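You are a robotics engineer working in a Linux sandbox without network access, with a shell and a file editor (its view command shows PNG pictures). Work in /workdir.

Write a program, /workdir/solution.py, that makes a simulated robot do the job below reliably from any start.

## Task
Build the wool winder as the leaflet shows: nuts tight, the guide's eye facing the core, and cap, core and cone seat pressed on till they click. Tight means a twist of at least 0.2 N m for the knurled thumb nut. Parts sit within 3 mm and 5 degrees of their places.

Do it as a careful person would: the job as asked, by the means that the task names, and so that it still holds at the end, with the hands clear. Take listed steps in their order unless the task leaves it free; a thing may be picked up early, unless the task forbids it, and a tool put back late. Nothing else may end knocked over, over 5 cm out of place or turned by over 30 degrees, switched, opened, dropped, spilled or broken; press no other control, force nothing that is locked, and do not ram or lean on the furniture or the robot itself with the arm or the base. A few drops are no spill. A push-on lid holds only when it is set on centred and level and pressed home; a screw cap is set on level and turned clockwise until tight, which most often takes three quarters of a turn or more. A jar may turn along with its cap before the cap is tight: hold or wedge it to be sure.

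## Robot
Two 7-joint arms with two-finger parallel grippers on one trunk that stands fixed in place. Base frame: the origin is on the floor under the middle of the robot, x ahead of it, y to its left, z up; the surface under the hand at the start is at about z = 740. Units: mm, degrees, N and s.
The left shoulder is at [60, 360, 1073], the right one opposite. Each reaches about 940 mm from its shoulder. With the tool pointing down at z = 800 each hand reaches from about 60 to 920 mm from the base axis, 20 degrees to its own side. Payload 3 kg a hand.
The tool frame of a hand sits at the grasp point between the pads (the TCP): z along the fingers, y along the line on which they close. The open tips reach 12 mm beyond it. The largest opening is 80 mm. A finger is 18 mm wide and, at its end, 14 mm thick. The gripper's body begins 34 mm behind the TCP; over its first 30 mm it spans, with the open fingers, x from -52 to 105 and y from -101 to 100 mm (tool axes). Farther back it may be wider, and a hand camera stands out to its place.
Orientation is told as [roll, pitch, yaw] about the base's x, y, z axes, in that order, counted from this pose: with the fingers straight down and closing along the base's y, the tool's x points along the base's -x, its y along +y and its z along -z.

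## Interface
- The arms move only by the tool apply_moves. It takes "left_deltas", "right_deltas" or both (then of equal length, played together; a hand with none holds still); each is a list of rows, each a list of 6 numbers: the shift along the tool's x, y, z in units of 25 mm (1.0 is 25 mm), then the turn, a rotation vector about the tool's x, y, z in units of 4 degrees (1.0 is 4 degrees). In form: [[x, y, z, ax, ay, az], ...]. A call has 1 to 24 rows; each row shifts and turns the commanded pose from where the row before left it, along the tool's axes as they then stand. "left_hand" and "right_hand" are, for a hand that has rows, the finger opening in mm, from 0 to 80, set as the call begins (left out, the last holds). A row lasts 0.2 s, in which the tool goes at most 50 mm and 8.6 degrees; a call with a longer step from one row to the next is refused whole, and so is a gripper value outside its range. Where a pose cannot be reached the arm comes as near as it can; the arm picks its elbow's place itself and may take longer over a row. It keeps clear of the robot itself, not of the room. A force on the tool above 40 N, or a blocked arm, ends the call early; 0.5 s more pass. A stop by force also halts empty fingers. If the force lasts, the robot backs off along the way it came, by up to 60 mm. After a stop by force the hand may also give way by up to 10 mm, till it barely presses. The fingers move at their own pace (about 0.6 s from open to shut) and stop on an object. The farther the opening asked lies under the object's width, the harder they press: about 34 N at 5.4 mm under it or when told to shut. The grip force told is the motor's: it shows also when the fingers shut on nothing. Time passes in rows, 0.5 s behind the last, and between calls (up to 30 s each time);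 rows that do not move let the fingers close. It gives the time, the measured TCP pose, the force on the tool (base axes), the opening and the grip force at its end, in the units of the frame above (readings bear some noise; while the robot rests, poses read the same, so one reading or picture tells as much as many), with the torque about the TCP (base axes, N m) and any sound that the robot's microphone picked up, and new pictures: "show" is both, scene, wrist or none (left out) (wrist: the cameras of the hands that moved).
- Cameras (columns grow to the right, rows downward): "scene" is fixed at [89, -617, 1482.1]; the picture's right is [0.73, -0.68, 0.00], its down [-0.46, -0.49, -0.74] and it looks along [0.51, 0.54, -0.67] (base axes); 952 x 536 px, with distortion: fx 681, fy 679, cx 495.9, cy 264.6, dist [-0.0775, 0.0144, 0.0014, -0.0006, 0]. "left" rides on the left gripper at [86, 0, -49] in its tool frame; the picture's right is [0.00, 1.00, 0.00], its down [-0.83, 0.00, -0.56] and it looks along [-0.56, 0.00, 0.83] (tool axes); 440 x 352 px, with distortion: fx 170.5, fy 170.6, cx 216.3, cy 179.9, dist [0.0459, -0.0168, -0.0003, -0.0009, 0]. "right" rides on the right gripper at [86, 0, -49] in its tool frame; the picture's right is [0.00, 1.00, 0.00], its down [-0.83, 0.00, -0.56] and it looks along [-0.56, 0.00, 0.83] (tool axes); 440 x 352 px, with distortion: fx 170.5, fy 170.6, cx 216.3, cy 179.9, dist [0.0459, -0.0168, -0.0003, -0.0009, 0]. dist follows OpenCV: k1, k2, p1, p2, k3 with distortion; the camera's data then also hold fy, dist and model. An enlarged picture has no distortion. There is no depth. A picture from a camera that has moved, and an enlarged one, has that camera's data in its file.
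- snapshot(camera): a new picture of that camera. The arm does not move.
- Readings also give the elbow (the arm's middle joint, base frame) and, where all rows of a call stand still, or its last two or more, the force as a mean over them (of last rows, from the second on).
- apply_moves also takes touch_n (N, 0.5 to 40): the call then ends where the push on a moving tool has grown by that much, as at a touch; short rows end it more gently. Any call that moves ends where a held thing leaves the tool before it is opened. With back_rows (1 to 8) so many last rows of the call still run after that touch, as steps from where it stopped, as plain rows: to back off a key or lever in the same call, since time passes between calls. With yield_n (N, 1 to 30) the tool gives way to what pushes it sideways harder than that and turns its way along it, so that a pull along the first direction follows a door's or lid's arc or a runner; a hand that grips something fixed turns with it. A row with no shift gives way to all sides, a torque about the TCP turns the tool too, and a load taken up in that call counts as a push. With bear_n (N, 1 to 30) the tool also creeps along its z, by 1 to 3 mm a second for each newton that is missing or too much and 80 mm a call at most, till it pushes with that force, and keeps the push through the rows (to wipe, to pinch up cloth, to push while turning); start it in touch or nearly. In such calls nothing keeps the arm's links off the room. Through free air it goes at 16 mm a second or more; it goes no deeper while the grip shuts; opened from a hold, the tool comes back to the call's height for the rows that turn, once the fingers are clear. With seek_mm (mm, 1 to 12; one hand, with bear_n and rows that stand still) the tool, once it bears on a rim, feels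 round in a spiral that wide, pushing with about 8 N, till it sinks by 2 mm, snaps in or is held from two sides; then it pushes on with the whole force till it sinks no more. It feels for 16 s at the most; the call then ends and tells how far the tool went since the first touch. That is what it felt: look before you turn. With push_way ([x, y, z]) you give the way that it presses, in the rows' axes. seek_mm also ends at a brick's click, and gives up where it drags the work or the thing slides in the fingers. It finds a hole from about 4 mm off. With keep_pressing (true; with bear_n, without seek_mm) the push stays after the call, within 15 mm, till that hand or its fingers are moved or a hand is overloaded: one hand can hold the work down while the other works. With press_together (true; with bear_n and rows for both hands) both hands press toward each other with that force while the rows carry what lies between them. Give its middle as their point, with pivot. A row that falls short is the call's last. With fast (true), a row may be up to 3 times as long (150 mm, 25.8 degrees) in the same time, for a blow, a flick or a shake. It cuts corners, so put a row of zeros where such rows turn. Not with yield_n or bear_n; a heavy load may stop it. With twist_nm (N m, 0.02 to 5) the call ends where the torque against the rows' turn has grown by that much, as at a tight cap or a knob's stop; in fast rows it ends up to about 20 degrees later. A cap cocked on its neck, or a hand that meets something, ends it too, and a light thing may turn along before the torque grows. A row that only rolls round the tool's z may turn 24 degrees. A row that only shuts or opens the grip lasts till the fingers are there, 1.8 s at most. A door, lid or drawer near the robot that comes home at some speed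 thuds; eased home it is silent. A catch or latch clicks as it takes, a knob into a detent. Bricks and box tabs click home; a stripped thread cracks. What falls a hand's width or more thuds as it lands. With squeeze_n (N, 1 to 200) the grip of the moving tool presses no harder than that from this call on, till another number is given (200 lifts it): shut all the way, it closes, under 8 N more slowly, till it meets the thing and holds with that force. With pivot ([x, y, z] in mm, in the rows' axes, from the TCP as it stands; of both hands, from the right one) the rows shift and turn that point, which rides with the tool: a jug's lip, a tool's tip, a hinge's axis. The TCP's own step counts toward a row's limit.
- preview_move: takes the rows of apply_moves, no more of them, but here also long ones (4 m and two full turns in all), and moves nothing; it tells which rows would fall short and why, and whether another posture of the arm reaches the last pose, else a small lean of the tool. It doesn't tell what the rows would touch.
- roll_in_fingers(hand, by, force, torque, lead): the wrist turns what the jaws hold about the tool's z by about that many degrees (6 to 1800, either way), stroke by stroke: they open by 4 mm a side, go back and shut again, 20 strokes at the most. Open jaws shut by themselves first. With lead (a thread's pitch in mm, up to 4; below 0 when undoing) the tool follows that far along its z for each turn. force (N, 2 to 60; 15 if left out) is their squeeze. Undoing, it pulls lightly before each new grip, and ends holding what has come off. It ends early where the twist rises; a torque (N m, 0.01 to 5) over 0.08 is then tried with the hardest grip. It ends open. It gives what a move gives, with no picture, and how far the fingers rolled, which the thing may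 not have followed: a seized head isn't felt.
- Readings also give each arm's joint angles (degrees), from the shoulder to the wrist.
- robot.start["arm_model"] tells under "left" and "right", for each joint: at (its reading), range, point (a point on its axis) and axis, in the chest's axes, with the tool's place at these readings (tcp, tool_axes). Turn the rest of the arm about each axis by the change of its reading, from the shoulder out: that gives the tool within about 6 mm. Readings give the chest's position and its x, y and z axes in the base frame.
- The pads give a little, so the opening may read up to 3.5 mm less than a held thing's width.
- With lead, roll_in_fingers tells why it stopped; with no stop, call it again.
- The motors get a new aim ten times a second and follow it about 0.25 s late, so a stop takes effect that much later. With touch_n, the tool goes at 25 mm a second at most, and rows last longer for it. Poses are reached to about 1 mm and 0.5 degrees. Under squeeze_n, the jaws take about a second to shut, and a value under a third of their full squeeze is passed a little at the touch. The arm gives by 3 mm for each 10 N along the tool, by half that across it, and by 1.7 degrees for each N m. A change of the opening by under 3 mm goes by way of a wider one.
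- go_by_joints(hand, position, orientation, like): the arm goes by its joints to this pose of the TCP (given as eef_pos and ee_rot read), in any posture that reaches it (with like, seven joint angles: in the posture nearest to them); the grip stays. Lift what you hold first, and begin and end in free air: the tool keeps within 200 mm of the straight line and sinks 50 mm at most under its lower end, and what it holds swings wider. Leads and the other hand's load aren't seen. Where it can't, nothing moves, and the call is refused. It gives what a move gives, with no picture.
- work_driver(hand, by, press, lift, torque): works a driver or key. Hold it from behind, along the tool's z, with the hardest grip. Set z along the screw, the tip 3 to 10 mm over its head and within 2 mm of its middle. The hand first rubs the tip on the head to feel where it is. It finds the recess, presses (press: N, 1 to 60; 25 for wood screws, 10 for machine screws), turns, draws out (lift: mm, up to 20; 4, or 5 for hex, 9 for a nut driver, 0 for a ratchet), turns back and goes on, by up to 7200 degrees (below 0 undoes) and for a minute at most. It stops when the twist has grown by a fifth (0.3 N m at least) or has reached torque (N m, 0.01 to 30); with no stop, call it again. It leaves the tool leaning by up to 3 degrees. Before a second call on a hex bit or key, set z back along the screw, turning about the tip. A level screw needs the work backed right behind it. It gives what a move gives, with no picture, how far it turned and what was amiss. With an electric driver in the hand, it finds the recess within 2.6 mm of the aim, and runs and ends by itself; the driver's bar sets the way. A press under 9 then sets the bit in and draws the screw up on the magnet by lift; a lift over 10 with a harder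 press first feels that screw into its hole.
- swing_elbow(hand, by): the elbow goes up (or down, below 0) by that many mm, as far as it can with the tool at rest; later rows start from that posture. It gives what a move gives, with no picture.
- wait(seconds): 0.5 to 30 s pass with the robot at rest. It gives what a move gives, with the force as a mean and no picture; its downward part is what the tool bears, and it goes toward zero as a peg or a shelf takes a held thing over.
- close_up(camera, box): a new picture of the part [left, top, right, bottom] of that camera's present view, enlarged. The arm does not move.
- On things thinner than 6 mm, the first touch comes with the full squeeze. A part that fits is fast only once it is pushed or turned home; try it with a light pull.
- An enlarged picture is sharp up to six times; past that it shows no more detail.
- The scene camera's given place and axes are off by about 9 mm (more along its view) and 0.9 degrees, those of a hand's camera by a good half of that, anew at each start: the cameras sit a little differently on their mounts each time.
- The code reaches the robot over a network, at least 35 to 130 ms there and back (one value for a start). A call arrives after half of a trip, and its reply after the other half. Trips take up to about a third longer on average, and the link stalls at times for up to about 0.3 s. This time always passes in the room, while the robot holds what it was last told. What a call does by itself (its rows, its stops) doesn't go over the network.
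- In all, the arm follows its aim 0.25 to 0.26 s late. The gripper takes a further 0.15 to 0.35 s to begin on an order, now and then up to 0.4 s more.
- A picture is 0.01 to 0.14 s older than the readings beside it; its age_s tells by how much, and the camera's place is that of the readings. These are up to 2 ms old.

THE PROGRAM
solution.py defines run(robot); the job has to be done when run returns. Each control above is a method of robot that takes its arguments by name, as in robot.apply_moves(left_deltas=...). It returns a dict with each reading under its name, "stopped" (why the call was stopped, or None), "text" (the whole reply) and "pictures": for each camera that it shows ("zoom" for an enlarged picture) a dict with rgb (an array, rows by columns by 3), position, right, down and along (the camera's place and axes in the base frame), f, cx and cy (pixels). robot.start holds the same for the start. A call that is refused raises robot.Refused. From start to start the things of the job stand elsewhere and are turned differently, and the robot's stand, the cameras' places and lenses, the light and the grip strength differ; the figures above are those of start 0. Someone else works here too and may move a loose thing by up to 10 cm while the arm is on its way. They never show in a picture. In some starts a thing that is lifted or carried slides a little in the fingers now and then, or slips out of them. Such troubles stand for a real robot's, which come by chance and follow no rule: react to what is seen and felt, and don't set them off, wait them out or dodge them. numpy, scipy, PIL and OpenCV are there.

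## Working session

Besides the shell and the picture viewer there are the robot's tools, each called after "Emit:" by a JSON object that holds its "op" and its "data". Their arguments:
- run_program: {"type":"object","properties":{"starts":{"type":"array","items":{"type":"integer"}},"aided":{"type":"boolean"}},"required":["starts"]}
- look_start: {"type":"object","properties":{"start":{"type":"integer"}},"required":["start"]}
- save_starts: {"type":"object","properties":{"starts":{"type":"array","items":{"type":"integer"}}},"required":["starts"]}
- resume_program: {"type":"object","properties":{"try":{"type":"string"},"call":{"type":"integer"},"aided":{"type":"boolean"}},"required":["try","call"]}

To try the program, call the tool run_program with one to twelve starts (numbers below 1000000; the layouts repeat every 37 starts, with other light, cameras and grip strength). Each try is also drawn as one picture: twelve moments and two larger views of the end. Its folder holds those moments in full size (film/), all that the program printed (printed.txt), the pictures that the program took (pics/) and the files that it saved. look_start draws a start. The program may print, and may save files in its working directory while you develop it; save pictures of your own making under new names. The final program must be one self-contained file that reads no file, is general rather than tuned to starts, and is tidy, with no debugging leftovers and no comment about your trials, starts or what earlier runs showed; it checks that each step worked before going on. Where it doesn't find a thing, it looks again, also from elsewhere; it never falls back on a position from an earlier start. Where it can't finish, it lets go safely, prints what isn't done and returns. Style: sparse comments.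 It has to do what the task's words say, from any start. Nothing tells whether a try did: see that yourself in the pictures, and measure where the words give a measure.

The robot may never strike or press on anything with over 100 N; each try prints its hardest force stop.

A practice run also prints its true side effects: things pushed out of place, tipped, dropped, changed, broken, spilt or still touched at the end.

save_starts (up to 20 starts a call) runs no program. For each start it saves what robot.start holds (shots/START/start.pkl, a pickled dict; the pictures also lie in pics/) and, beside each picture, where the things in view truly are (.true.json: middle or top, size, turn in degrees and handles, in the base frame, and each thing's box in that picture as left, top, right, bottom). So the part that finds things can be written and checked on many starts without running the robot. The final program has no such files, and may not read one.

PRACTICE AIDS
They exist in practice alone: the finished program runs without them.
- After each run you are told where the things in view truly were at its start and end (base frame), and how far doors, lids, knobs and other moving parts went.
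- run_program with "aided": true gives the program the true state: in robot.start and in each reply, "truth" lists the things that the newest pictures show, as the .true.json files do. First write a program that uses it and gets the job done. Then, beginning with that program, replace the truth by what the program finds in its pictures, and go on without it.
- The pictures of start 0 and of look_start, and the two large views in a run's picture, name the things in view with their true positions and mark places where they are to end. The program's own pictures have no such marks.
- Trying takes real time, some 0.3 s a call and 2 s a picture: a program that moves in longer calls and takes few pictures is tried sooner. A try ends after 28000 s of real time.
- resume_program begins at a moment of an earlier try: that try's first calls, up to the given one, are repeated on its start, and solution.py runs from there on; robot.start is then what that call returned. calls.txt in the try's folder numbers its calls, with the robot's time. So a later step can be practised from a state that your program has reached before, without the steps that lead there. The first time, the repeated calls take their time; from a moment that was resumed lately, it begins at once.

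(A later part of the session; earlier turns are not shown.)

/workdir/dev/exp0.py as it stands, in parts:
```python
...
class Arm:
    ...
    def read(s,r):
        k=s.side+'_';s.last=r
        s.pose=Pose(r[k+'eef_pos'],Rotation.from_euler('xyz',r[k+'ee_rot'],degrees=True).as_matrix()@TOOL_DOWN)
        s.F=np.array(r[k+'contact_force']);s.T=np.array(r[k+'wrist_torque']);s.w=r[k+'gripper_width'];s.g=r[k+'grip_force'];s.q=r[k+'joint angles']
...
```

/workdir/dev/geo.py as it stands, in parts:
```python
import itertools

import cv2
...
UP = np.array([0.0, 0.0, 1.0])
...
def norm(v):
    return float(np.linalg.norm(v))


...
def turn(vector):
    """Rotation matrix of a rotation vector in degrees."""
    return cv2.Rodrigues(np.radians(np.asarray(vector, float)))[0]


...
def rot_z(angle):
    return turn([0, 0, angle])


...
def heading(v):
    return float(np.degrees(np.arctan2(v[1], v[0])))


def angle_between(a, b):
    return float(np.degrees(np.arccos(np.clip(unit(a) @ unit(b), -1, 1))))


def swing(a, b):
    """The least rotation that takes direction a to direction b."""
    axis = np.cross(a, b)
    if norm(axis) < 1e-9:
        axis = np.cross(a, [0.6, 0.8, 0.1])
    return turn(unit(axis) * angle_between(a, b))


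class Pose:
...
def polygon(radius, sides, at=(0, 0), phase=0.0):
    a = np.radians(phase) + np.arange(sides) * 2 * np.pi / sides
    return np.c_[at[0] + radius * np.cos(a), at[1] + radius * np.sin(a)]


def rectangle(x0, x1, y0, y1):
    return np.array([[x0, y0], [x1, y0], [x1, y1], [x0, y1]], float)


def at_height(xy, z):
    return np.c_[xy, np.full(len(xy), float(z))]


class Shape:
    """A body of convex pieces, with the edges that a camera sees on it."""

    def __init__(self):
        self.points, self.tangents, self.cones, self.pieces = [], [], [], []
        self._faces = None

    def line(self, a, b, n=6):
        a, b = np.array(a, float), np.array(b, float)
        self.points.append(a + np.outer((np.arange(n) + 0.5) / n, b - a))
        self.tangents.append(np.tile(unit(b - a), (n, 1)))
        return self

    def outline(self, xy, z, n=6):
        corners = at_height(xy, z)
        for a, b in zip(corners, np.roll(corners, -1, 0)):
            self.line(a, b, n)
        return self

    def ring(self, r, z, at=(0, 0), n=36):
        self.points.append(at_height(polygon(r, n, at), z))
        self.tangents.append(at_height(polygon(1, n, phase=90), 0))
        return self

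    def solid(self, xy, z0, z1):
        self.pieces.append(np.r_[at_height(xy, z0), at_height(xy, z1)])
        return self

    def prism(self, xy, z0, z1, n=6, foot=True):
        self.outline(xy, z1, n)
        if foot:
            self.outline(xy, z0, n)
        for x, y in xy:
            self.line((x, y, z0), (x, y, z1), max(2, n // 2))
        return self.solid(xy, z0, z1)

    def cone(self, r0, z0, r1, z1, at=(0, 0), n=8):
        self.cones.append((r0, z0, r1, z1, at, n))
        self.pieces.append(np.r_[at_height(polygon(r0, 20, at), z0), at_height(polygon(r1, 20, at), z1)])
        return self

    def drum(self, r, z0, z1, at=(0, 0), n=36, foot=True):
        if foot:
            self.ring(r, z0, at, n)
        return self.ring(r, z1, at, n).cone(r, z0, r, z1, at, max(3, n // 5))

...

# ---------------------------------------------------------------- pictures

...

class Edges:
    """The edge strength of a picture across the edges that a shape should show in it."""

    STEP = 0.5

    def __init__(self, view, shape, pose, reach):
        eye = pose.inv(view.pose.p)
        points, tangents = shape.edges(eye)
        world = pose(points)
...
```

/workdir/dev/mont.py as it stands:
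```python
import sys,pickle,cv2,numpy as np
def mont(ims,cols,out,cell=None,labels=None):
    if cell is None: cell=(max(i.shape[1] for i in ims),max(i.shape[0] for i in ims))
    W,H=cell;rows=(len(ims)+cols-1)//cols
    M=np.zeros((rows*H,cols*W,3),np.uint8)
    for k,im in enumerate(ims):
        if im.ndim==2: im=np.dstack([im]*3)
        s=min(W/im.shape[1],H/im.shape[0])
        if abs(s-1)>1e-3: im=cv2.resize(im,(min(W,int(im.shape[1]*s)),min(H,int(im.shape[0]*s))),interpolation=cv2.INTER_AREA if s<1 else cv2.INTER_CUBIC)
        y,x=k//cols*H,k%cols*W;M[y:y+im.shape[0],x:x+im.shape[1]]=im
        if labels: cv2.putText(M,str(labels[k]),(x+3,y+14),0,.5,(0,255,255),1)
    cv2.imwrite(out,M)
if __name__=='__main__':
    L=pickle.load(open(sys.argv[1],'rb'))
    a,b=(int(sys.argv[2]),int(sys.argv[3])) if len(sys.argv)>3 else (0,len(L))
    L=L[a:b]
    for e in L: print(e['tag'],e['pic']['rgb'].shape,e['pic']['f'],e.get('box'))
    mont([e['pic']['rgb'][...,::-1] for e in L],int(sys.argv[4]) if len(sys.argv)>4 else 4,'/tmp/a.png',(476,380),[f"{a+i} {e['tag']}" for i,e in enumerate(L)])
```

View /tmp/a.png

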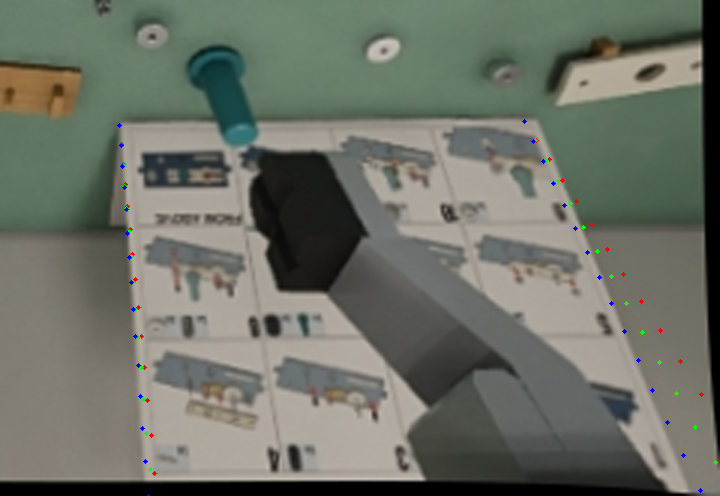

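```bash
cd /workdir/dev; python - <<'EOF'
s=open('geo.py').read()
i=s.index('# ---------------------------------------------------------------- pictures')
s=s[:i].rstrip()+'''

    def cloud(self, step):
        """Points on the surface, about a step apart."""
        points = []
        for piece in self.pieces:
            low, high = np.split(piece, 2)
            for a, b, c, d in zip(low, np.roll(low, -1, 0), high, np.roll(high, -1, 0)):
                for face in ((a, b, c, d), (a, b, low.mean(0), low.mean(0)), (c, d, high.mean(0), high.mean(0))):
                    points.append(patch(*face, step))
        points = np.vstack(points)
        return points[np.unique(np.round(points / (0.6 * step)), axis=0, return_index=True)[1]]
'''
s=s.replace('''class Shape:
''','''def patch(a, b, c, d, step):
    across = np.linspace(0, 1, int(max(norm(b - a), norm(d - c)) / step) + 2)[:, None]
    along = np.linspace(0, 1, int(max(norm(c - a), norm(d - b)) / step) + 2)[:, None, None]
    return ((a + across * (b - a)) * (1 - along) + (c + across * (d - c)) * along).reshape(-1, 3)


class Shape:
''')
open('geo_old.py','w').write(open('geo.py').read())
open('m_geo.py','w').write(s)
EOF
cat > m_models.py <<'EOF'


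# ---------------------------------------------------------------- the winder's parts

TABLE = 740.0
PLATE = 12.0
STUD_1, AXLE_A, AXLE_B, AXLE_C, STUD_2 = (-55, 0), (0, 0), (60.7, 0), (97.3, 0), (151.2, 0)
PEG, TENSION_STUD, SOCKET = (231.6, 0), (186.3, -65.3), (97.3, -70.3)
BASE_OUTLINE = rectangle(-84.1, 265.8, -94.8, 44.3)
LABEL = rectangle(-58.9, 45.6, -84.5, -62.1)

# where the fingers can close: a line from z0 to z1, the width there and the ways to close
Hold = namedtuple('Hold', 'z0 z1 width at turns', defaults=((0, 0), tuple(range(0, 360, 15))))


class Kind:
    def __init__(self, name, shape, colours=(), holds=(), count=1, period=0, tone=(0, 9), flips=False, step=3.5):
        self.name, self.shape, self.colours, self.holds, self.count = name, shape, colours, holds, count
        self.period, self.tone, self.flips = period, tone, flips
        self.round = period < 180
        self.corners, self.cloud = shape.corners, shape.cloud(step)
        self.middle = (self.corners.min(0) + self.corners.max(0)) / 2
        self.radius = np.linalg.norm(self.corners - self.middle, axis=1).max()
        self.height = self.corners[:, 2].max()
        self.grips = None

    def resting(self, R, level=TABLE):
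        return Pose([0, 0, level - (self.corners @ R[2]).min()], R)

    @functools.cached_property
    def rests(self):
        """The ways in which it can lie on a flat surface, the usual one first."""
        weights = [ConvexHull(piece).volume for piece in self.shape.pieces]
        mass = np.average([piece.mean(0) for piece in self.shape.pieces], 0, weights)
        hull = ConvexHull(self.corners)
        ups = []
        for face, corners in zip(hull.equations, self.corners[hull.simplices]):
            foot = mass - face[:3] * (face[:3] @ mass + face[3])
            share = np.linalg.lstsq(np.r_[corners.T, [[1, 1, 1]]], np.r_[foot, 1], rcond=None)[0]
            up = np.array([np.hypot(*face[:2]), 0, -face[2]]) if self.round else -face[:3]
            if share.min() > -0.12 and all(angle_between(up, other) > 9 for other in ups):
                ups.append(up)
        return [swing(up, UP) for up in sorted(ups, key=lambda up: -up[2]) if not (self.flips and up[2] < -0.5)]


def tube(radius, height, bore):
    return Shape().drum(radius, 0, height).ring(bore, height, n=24)


def gear(teeth, tip, hub, hexagon):
    shape = Shape().solid(polygon(tip - 2, 24), 0, 10)
    for k in range(teeth):
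        Q = rot_z(360 * k / teeth)
        for side in (1, -1):
            shape.line(Q @ [tip - 3.2, side * 1.58, 10], Q @ [tip - 0.3, side * 0.83, 10], 2)
        shape.line(Q @ [tip, -0.83, 10], Q @ [tip, 0.83, 10], 1)
    if hexagon:
        return shape.drum(hub, 10, 32).prism(polygon(9.35, 6, phase=30), 32, 44).ring(4.05, 44, n=24)
    return shape.drum(hub, 10, 22).ring(4.05, 22, n=24)


def cover_shape():
    shape = Shape().prism(rectangle(-70.3, 166.4, -26.1, 26.1), 0, 6, 30)
    for at, r in ((STUD_1, 3.47), (AXLE_A, 11.57), (AXLE_B, 4.44), (AXLE_C, 11.57), (STUD_2, 3.47)):
        shape.ring(r, 6, at, 24)
    return shape


def crank_shape():
    knob = (44.3, 0)
    shape = tube(14.42, 23.9, 4.3).prism(rectangle(12, 51.6, -7.5, 7.5), 17.5, 23.2, 12)
    shape.cone(5.6, 23.2, 10, 32, knob, 3).cone(10, 32, 10, 56.1, knob)
    return shape.cone(10, 56.1, 8, 57.5, knob, 2).ring(8, 57.5, knob, 24)


def guide_shape():
    shape = Shape().prism(rectangle(-7.45, 7.45, -7.45, 7.45), 18.7, 47.3, 12).cone(2.4, 47.3, 2.4, 90, n=24)
    shape.solid(rectangle(-5, 5, -5, 5), 0, 18.7)
    eye, forward = np.array([0, 0, 103.5]), turn([90, 0, 0])
    for r in (13.6, 8.1):
        shape.points.append(at_height(polygon(r, 24), 0) @ forward.T + eye)
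        shape.tangents.append(at_height(polygon(1, 24, phase=90), 0) @ forward.T)
    outer, inner = polygon(13.3, 10), polygon(8.8, 10)
    for k in range(10):
        sector = np.array([outer[k - 1], outer[k], inner[k], inner[k - 1]])
        shape.pieces.append(np.r_[at_height(sector, -2.4), at_height(sector, 2.4)] @ forward.T + eye)
    return shape


def base_shape():
    shape = Shape().outline(BASE_OUTLINE, PLATE - 0.8, 60).outline(LABEL, PLATE - 0.3, 20)
    shape.solid(BASE_OUTLINE, 0, PLATE - 0.6)
    for at, r, top in ((STUD_1, 3, 59.1), (AXLE_A, 4, 79.7), (AXLE_B, 4, 45.6), (AXLE_C, 4, 55.6),
                       (STUD_2, 3, 59.1), (PEG, 5, 25.2), (TENSION_STUD, 3, 75.1)):
        shape.cone(r, PLATE, r, top - 0.4, at, 12).ring(r - 1.15, top, at, 14)
    for at in (AXLE_A, AXLE_B, AXLE_C):
        shape.ring(6.85, 13.6, at, 20)
    shape.drum(10.9, PLATE, 23.7, TENSION_STUD).prism(rectangle(-11, 11, -11, 11) + SOCKET, PLATE, 29.6)
    shape.outline(rectangle(-5.35, 5.35, -5.35, 5.35) + SOCKET, 29.6)
    return shape.solid(rectangle(-108, 290, -39, -11), 0, 8)


def rack_shape():
    shape = Shape().prism(rectangle(-30.1, 30.1, -20.3, 147), 0, 7, 20).prism(rectangle(-11, 11, -11, 11), 7, 25)
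    shape.drum(2.4, 7, 20, (0, 39), 12).drum(3.65, 7, 28, (0, 80.5), 12)
    return shape.prism(rectangle(-14, 14, 121, 130.5), 7, 24)


def stand_shape():
    shape = Shape().solid(rectangle(-28, 132, -5, 5), 0, 14)
    return shape.solid(rectangle(-34.5, -21.5, -35, 35), 0, 14).solid(rectangle(125.5, 138.5, -35, 35), 0, 14)


def leaflet_shape():
    shape = Shape()
    shape.pieces.append(np.r_[at_height(rectangle(-212, 212, -2, 200), 0),
                              at_height(rectangle(-212, 212, 130, 200), 275)])
    return shape


BLACK, GREY, WHITE = (0, 0.62), (0.35, 1.6), (0.7, 9)
WHITE_GEAR = Kind('white gear', gear(36, 37.85, 11, True), ('plain',), [Hold(11, 32, 22)], period=60, tone=WHITE)
YELLOW_GEAR = Kind('yellow gear', gear(24, 25.8, 9, False), ('yellow',), [Hold(11, 22, 18), Hold(0, 10, 51)],
                   period=15)
ORANGE_GEAR = Kind('orange gear', gear(12, 13.8, 11, True), ('red',), [Hold(11, 32, 22), Hold(0, 10, 27)], period=60)
SPACER = Kind('spacer', tube(8, 25, 3.45), ('plain',), [Hold(0, 25, 16)], 2, tone=BLACK, flips=True)
COVER = Kind('gear cover', cover_shape(), ('plain',), [Hold(0, 6, 52.2, (u, 0), (0, 180)) for u in (48, 36, 64)],
             period=360, tone=WHITE, flips=True, step=5)
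NUT = Kind('thumb nut', Shape().solid(polygon(7.5, 12), 0, 5.2).drum(13.35, 5.2, 16.2).ring(3.3, 16.2, n=24),
           ('plain',), [Hold(5.2, 16.2, 26.5)], 3, tone=GREY)
CRANK = Kind('crank', crank_shape(), ('red', 'plain'), [Hold(0, 24, 29), Hold(32, 56, 20, (44.3, 0))], period=360)
PLATTER = Kind('platter', Shape().drum(14.25, 0, 12.5).drum(26.9, 12.5, 20.85).drum(11.45, 20.85, 38.6)
               .cone(11.45, 38.6, 9.25, 41.3, n=2).ring(9.25, 41.3), ('plain',),
               [Hold(22, 38.6, 23), Hold(0, 12, 28.5), Hold(12.5, 20.85, 54)], tone=BLACK)
CAP = Kind('axle cap', Shape().drum(8.95, 0, 13).cone(8.95, 13, 5, 16, n=3).ring(5, 16, n=24), ('plain',),
           [Hold(0, 13, 18)], tone=BLACK)
CORE = Kind('core', Shape().drum(26, 0, 7.9).drum(16.9, 7.9, 20.1).cone(16.9, 20.1, 14.45, 80.4, n=20)
            .ring(14.45, 80.4).cone(14.45, 80.4, 12, 82, n=1), ('teal',), [Hold(55, 80, 30), Hold(9, 40, 33.5)])
DISC = Kind('tension disc', Shape().solid(polygon(6, 12), 0, 9.05).drum(14, 1.2, 7.85).ring(3.55, 9.1, n=24),
            ('plain',), [Hold(1.2, 7.85, 28)], 2, tone=WHITE, flips=True)
SPRING = Kind('tension spring', tube(6.55, 17.6, 4.5), ('plain',), [Hold(0, 17.6, 13)], tone=GREY, flips=True)
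CONE = Kind('cone seat', Shape().drum(25, 0, 15.2).cone(25, 15.2, 23, 26.4, n=5).cone(23, 26.4, 14.45, 35.75, n=5)
            .ring(14.45, 35.75), ('plain',), [Hold(0, 18, 50)], tone=GREY)
GUIDE = Kind('yarn guide', guide_shape(), ('green', 'plain'),
             [Hold(91, 116, 5.4, (0, 0), (0, 180)), Hold(19, 47, 15, (0, 0), (0, 90, 180, 270))], period=180)
BASE = Kind('base', base_shape(), ('blue', 'plain'), period=360, step=4.5)
RACK = Kind('rack', rack_shape(), ('wood',), period=360, step=5)
STAND = Kind('stand', stand_shape(), ('wood',), period=360, step=5)
LEAFLET = Kind('leaflet', leaflet_shape(), ('plain', 'blue', 'teal', 'red', 'yellow', 'wood'), period=360, step=14)
PARTS = (WHITE_GEAR, YELLOW_GEAR, ORANGE_GEAR, SPACER, COVER, NUT, CRANK, PLATTER, CAP, CORE, DISC, SPRING, CONE,
         GUIDE)
EOF
python - <<'EOF'
s=open('/workdir/dev/m_geo.py').read()
s=s.replace("import itertools\n","import functools\nimport itertools\nfrom collections import namedtuple\n")
open('/workdir/dev/m_geo.py','w').write(s)
EOF
cat > build.py <<'EOF'
import os,sys
D='/workdir/dev/'
def source(): return ''.join(open(D+f'm_{m}.py').read() for m in('geo','models','vision','arm','world','job') if os.path.exists(D+f'm_{m}.py'))
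if __name__=='__main__':
    s=source();open(D+'sol.py','w').write(s)
    extra=''.join(open(D+a).read() for a in sys.argv[1:])
    open('/workdir/solution.py','w').write(s+extra);print(len(s.split('\n')),'lines')
EOF
python build.py; python - <<'EOF'
import time;t=time.time()
from sol import *
print(time.time()-t)
for k in PARTS+(BASE,RACK,STAND,LEAFLET):
    print(k.name,len(k.cloud),[(round(angle_between(R[2],UP)),round(heading(R[2]))) for R in k.rests] if k in PARTS else '')
EOF
```

```text
359 lines
2.125293731689453
white gear 1652 [(0, 0), (90, 0), (128, 0), (180, 53)]
yellow gear 699 [(0, 0), (90, 0), (141, 0), (180, 53)]
orange gear 532 [(0, 0), (92, 0), (180, 53)]
spacer 222 [(0, 0), (90, 0)]
gear cover 2388 [(0, 0), (90, 90), (90, 0), (90, 180), (90, -90)]
thumb nut 415 [(0, 0), (42, 0), (90, 0), (180, 53)]
crank 1101 [(25, 180), (79, 180), (90, 96), (90, -96), (138, 45), (138, -45), (145, -20), (145, 20)]
platter 1445 [(0, 0), (45, 0), (90, 0), (130, 0), (180, 53)]
axle cap 171 [(0, 0), (90, 0), (142, 0), (180, 53)]
core 1965 [(0, 0), (99, 0), (180, 53)]
tension disc 347 [(0, 0), (90, 0)]
tension spring 166 [(0, 0), (90, 0)]
cone seat 1616 [(0, 0), (90, 0), (100, 0), (132, 0), (180, 53)]
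yarn guide 720 [(0, 0), (86, 0), (86, 180), (90, -131), (90, -49), (90, 49), (90, 131), (90, -90), (90, 90), (180, 53)]
base 13236 
rack 2172 
stand 1140 
leaflet 3185 
```

```bash
cd /workdir/dev; python - <<'EOF'
s=open('geo_old.py').read()
i=s.index('class Edges:')
edges=s[i:]
open('m_vision.py','w').write('''

# ---------------------------------------------------------------- pictures

# log(red / green) and log(blue / green) of each colour, with the table's as the camera's white balance
TABLE_CHROMA = np.array([-0.25, -0.21])
CHROMAS = [('table', -0.25, -0.21), ('table', -0.43, -0.38), ('plain', 0.0, 0.0), ('plain', 0.0, -0.1),
           ('blue', -0.3, 0.24), ('blue', -0.55, 0.35), ('teal', -0.8, 0.0), ('teal', -1.3, 0.02),
           ('green', -0.85, -0.75), ('yellow', 0.2, -1.15), ('yellow', 0.3, -1.7), ('red', 0.9, -0.7),
           ('red', 0.65, -0.15), ('red', 1.2, -0.2), ('wood', 0.28, -0.5)]


def chroma_of(rgb):
    soft = cv2.GaussianBlur(rgb.astype(np.float32), (0, 0), 0.8) + 5
    return np.log(soft[..., ::2] / soft[..., 1:2]), soft.mean(2)


class Camera:
    """What is known of a hand's camera: how it sits on its mount and how it shows the table."""

    def __init__(self):
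        self.mount, self.tint, self.light = np.zeros(7), np.zeros(2), 140.0

    def balance(self, views):
        chroma, light = (np.concatenate(x) for x in zip(*(chroma_of(view.rgb[::2, ::2]) for view in views)))
        green = (chroma[..., 0] < -0.08) & (chroma[..., 1] < -0.04) & (light > 50)
        if green.any():
            self.tint, self.light = np.median(chroma[green], 0) - TABLE_CHROMA, np.median(light[green])


class View:
    """A picture without distortion and the camera that took it."""

    def __init__(self, picture, camera):
        self.rgb, self.camera = np.ascontiguousarray(picture['rgb']), camera
        self.f, self.c = picture['f'], np.array([picture['cx'], picture['cy']])
        axes = Rotation.from_matrix(np.c_[picture['right'], picture['down'], picture['along']])
        self.given = Pose(picture['position'], axes.as_matrix())
        self.size = np.array(self.rgb.shape[1::-1])
        self.blockers = []
        self.soft = cv2.GaussianBlur(np.sqrt(self.rgb.astype(np.float32) + 12), (0, 0), 0.9)
        self.update()

    def update(self):
        mount = self.camera.mount
        self.pose = self.given @ Pose(mount[:3], turn(mount[3:6]))
        self.focal = self.f * (1 + mount[6] / 100)

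    @functools.cached_property
    def sorted(self):
        """Each pixel's colour, and its brightness as a share of the table's around it."""
        chroma, light = chroma_of(self.rgb)
        chroma -= self.camera.tint.astype(np.float32)
        nearest = np.argmin([(chroma[..., 0] - a) ** 2 + (chroma[..., 1] - b) ** 2 for _, a, b in CHROMAS], 0)
        names = np.array([name for name, _, _ in CHROMAS])[nearest]
        table = ((names == 'table') & (light > 35)).astype(np.float32)
        weight, total = (cv2.blur(x, (151, 151)) for x in (table, table * light))
        tone = light * (weight + 0.01) / (total + 0.008 * self.camera.light)
        names[(tone < 0.3) & np.isin(names, ('table', 'blue'))] = 'plain'
        return names, tone

    def mask(self, *colours):
        return np.isin(self.sorted[0], colours)

    def project(self, points):
        q = (np.asarray(points, float) - self.pose.p) @ self.pose.R
        return self.c + self.focal * q[..., :2] / np.maximum(q[..., 2:], 1.0)

    def rays(self, pixels):
        d = (np.asarray(pixels, float) - self.c) / self.focal
        return np.concatenate([d, np.ones_like(d[..., :1])], -1) @ self.pose.R.T

    def on_level(self, pixels, z):
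        d = self.rays(pixels)
        return self.pose.p + d * (z - self.pose.p[2]) / np.minimum(d[..., 2:], -1e-3)

    def scale(self, point):
        """Pixels per mm at a point."""
        return self.focal / max((point - self.pose.p) @ self.pose.axis, 1.0)

    def inside(self, pixels, border=2):
        return ((pixels >= border) & (pixels <= self.size - 1 - border)).all(-1)

    def silhouette(self, shape, pose):
        mask = np.zeros(self.size[::-1], np.uint8)
        for piece in shape.pieces:
            pixels = np.clip(self.project(pose(piece)), -2e4, 2e4)
            cv2.fillConvexPoly(mask, cv2.convexHull((pixels * 16).astype(np.int32)), 1, shift=4)
        return mask > 0


'''+edges)
EOF
python build.py; cat > dbg.py <<'EOF'
import pickle,sys,time,glob
from sol import *
from mont import mont
np.set_printoptions(precision=2,suppress=True,linewidth=170)
PAL=dict(table=(90,140,90),plain=(255,255,255),blue=(255,80,0),teal=(255,255,0),green=(0,255,0),yellow=(0,255,255),red=(0,0,255),wood=(0,120,200))
def labels(v):
    n,t=v.sorted;im=np.zeros(v.rgb.shape,np.uint8)
    for k,c in PAL.items():im[n==k]=c
    im[(n=='plain')&(t<.62)]=(0,0,0);return im
def draw(v,items,z=1,im=None):
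    im=cv2.resize(v.rgb[...,::-1] if im is None else im,None,fx=z,fy=z,interpolation=cv2.INTER_CUBIC)
    for shape,pose in items:
        e=Edges(v,shape,pose,1)
        for p in e.pixels: cv2.circle(im,tuple((((p+.5)*z-.5)*8).astype(int)),8,(255,0,255),-1,cv2.LINE_AA,3)
    return im
def load(run): return pickle.load(open(glob.glob(f'/workdir/runs/{run}')[0]+'/log.pkl','rb'))
EOF
cat > t.py <<'EOF'
from dbg import *
ims=[]
for s,idx in((1,(1,2,5,6)),(14,(1,2,5,6)),(17,(0,2,5,6))):
    L=load(f'007_start{s}');cam={k:Camera() for k in('left','right')}
    V=[View(e['pic'],cam[e['side']]) for e in L[:8]]
    for k in cam:cam[k].balance([v for v in V if v.camera is cam[k]]);print(cam[k].tint,cam[k].light)
    ims+=[labels(V[i]) for i in idx]
L=load('007_start3');cam={k:Camera() for k in('left','right')}
L=load('011_start2');c=Camera();V=[View(e['pic'],c) for e in L];c.balance([View(e['pic'],c) for e in load('006_start2') if e['side']=='right']);print(c.tint)
ims+=[labels(V[i]) for i in(0,3,6,8,10,11,12,14)]
mont(ims,4,'/tmp/a.png',(440,352))
EOF
python t.py
```

```text
498 lines
[0.08 0.03] 151.41852
[0.08 0.03] 147.52907
[0.09 0.  ] 129.42963
[0.06 0.02] 159.77872
[0.05 0.04] 116.24179
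[0.03 0.06] 149.45389
[0.06 0.04]
```

View /tmp/a.png

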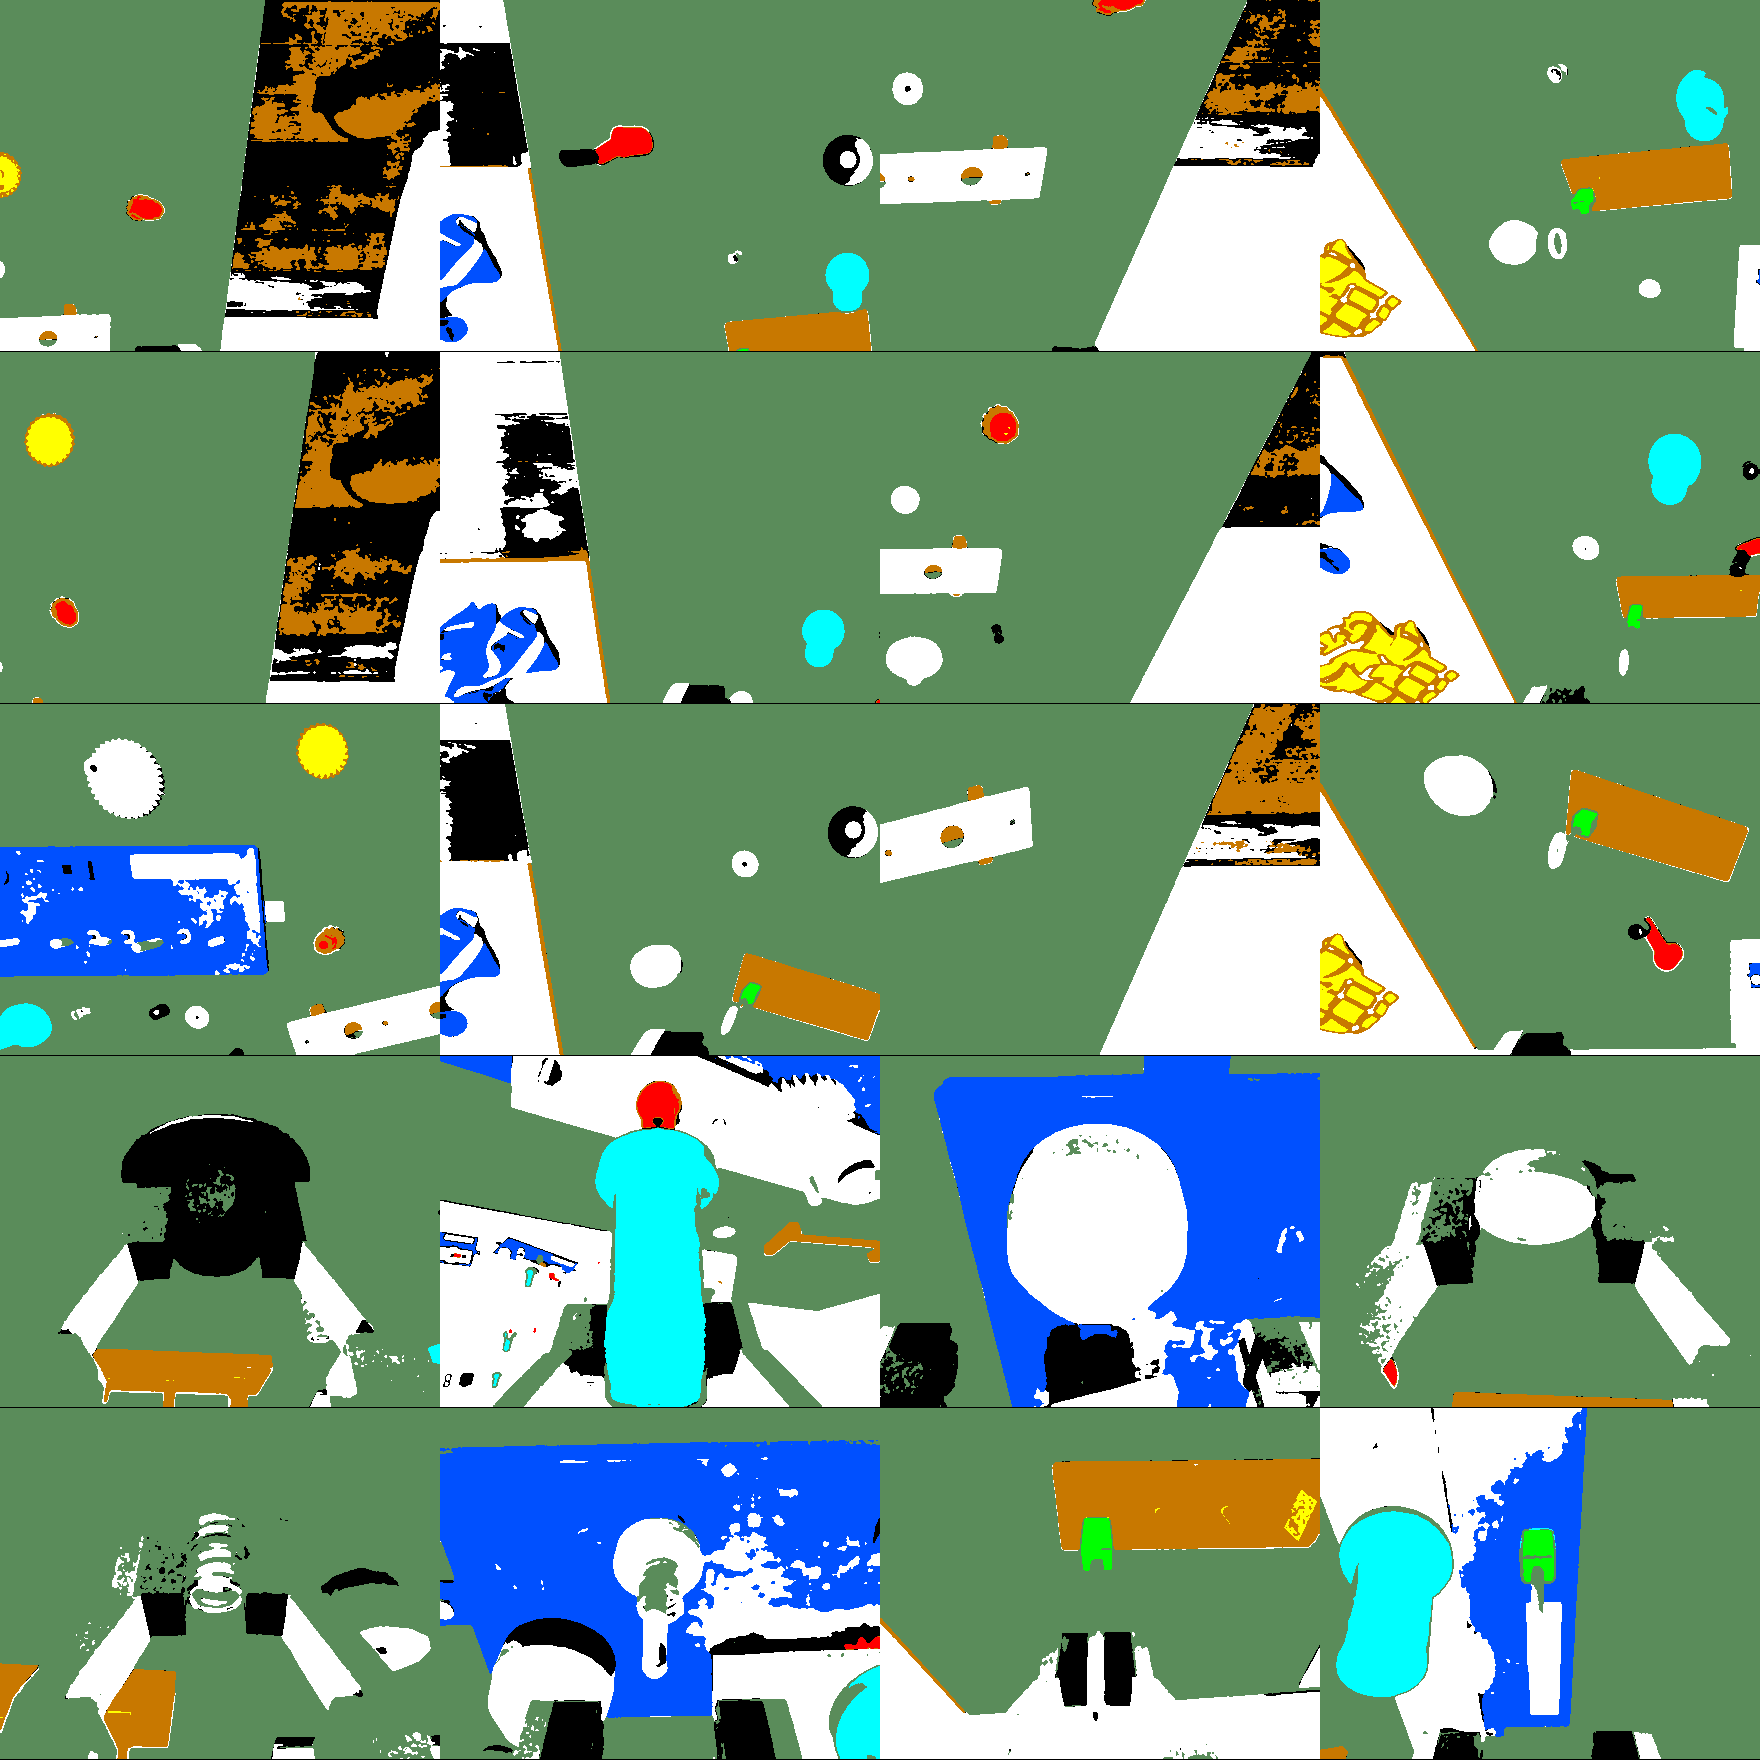

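```bash
cd /workdir/dev; df -h /workdir | tail -1; python - <<'EOF'
import json,glob,pickle
zs=set()
for f in glob.glob('/workdir/shots/*/pics/*scene.true.json'):
    for t in json.load(open(f))['things']:
        if 'gear' in t['name'] and 'cover' not in t['name']: zs.add(t['foot_top_z'][0])
print(zs)
for s in(0,5,9):
    S=pickle.load(open(f'/workdir/shots/{s}/start.pkl','rb'));print([k for k in S],S['chest position'],[(S['pictures'][c]['f'],S['pictures'][c]['cx'],S['pictures'][c]['cy']) for c in('left','right')])
for j in S['arm_model']['left']['joints'] if 'joints' in S['arm_model']['left'] else [S['arm_model']['left']]:print(j)
EOF
```

```text
/dev/vda        252G  1.7G   80G   3% /
{740.0}
['stopped', 'text', 'clock', 'left_eef_pos', 'left_ee_rot', 'left_contact_force', 'left_wrist_torque', 'left_gripper_width', 'left_grip_force', 'left_joint angles', 'left_elbow', 'right_eef_pos', 'right_ee_rot', 'right_contact_force', 'right_wrist_torque', 'right_gripper_width', 'right_grip_force', 'right_joint angles', 'right_elbow', 'chest position', 'chest axes', 'pictures', 'arm_model'] [-0.0, -0.1, 1073.0] [(170.5, 216.3, 179.9), (170.5, 216.3, 179.9)]
['stopped', 'text', 'clock', 'left_eef_pos', 'left_ee_rot', 'left_contact_force', 'left_wrist_torque', 'left_gripper_width', 'left_grip_force', 'left_joint angles', 'left_elbow', 'right_eef_pos', 'right_ee_rot', 'right_contact_force', 'right_wrist_torque', 'right_gripper_width', 'right_grip_force', 'right_joint angles', 'right_elbow', 'chest position', 'chest axes', 'pictures', 'arm_model'] [-0.0, 0.0, 1073.2] [(170.5, 216.3, 179.9), (170.5, 216.3, 179.9)]
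['stopped', 'text', 'clock', 'left_eef_pos', 'left_ee_rot', 'left_contact_force', 'left_wrist_torque', 'left_gripper_width', 'left_grip_force', 'left_joint angles', 'left_elbow', 'right_eef_pos', 'right_ee_rot', 'right_contact_force', 'right_wrist_torque', 'right_gripper_width', 'right_grip_force', 'right_joint angles', 'right_elbow', 'chest position', 'chest axes', 'pictures', 'arm_model'] [-0.2, -0.0, 1072.9] [(170.5, 216.3, 179.9), (170.5, 216.3, 179.9)]
{'at': [7.75, -9.58, 6.11, 123.93, 1.12, 65.6, 13.34], 'range': [[-164.0, 164.0], [-99.0, 99.0], [-164.0, 164.0], [6.0, 174.0], [-164.0, 164.0], [-33.0, 179.0], [-209.0, 119.0]], 'point': [[60.0, 360.0, 0.0], [60.0, 360.0, 0.0], [7.9, 367.1, 311.6], [86.9, 347.5, 325.2], [460.0, 257.6, 241.7], [460.0, 257.6, 241.7], [545.6, 237.3, 134.7]], 'axis': [[0.0, 0.0, -1.0], [0.1348, 0.9909, 0.0], [0.1649, -0.0224, -0.9861], [0.238, 0.9711, 0.0177], [-0.8862, 0.2097, 0.4131], [0.2302, 0.9731, 0.0], [0.0001, 0.0, 1.0]], 'slides': [False, False, False, False, False, False, False], 'tcp': [545.6, 237.3, 34.7], 'tool_axes': [[-1.0, -0.0004, 0.0001], [-0.0004, 1.0, 0.0], [-0.0001, 0.0, -1.0]]}
```

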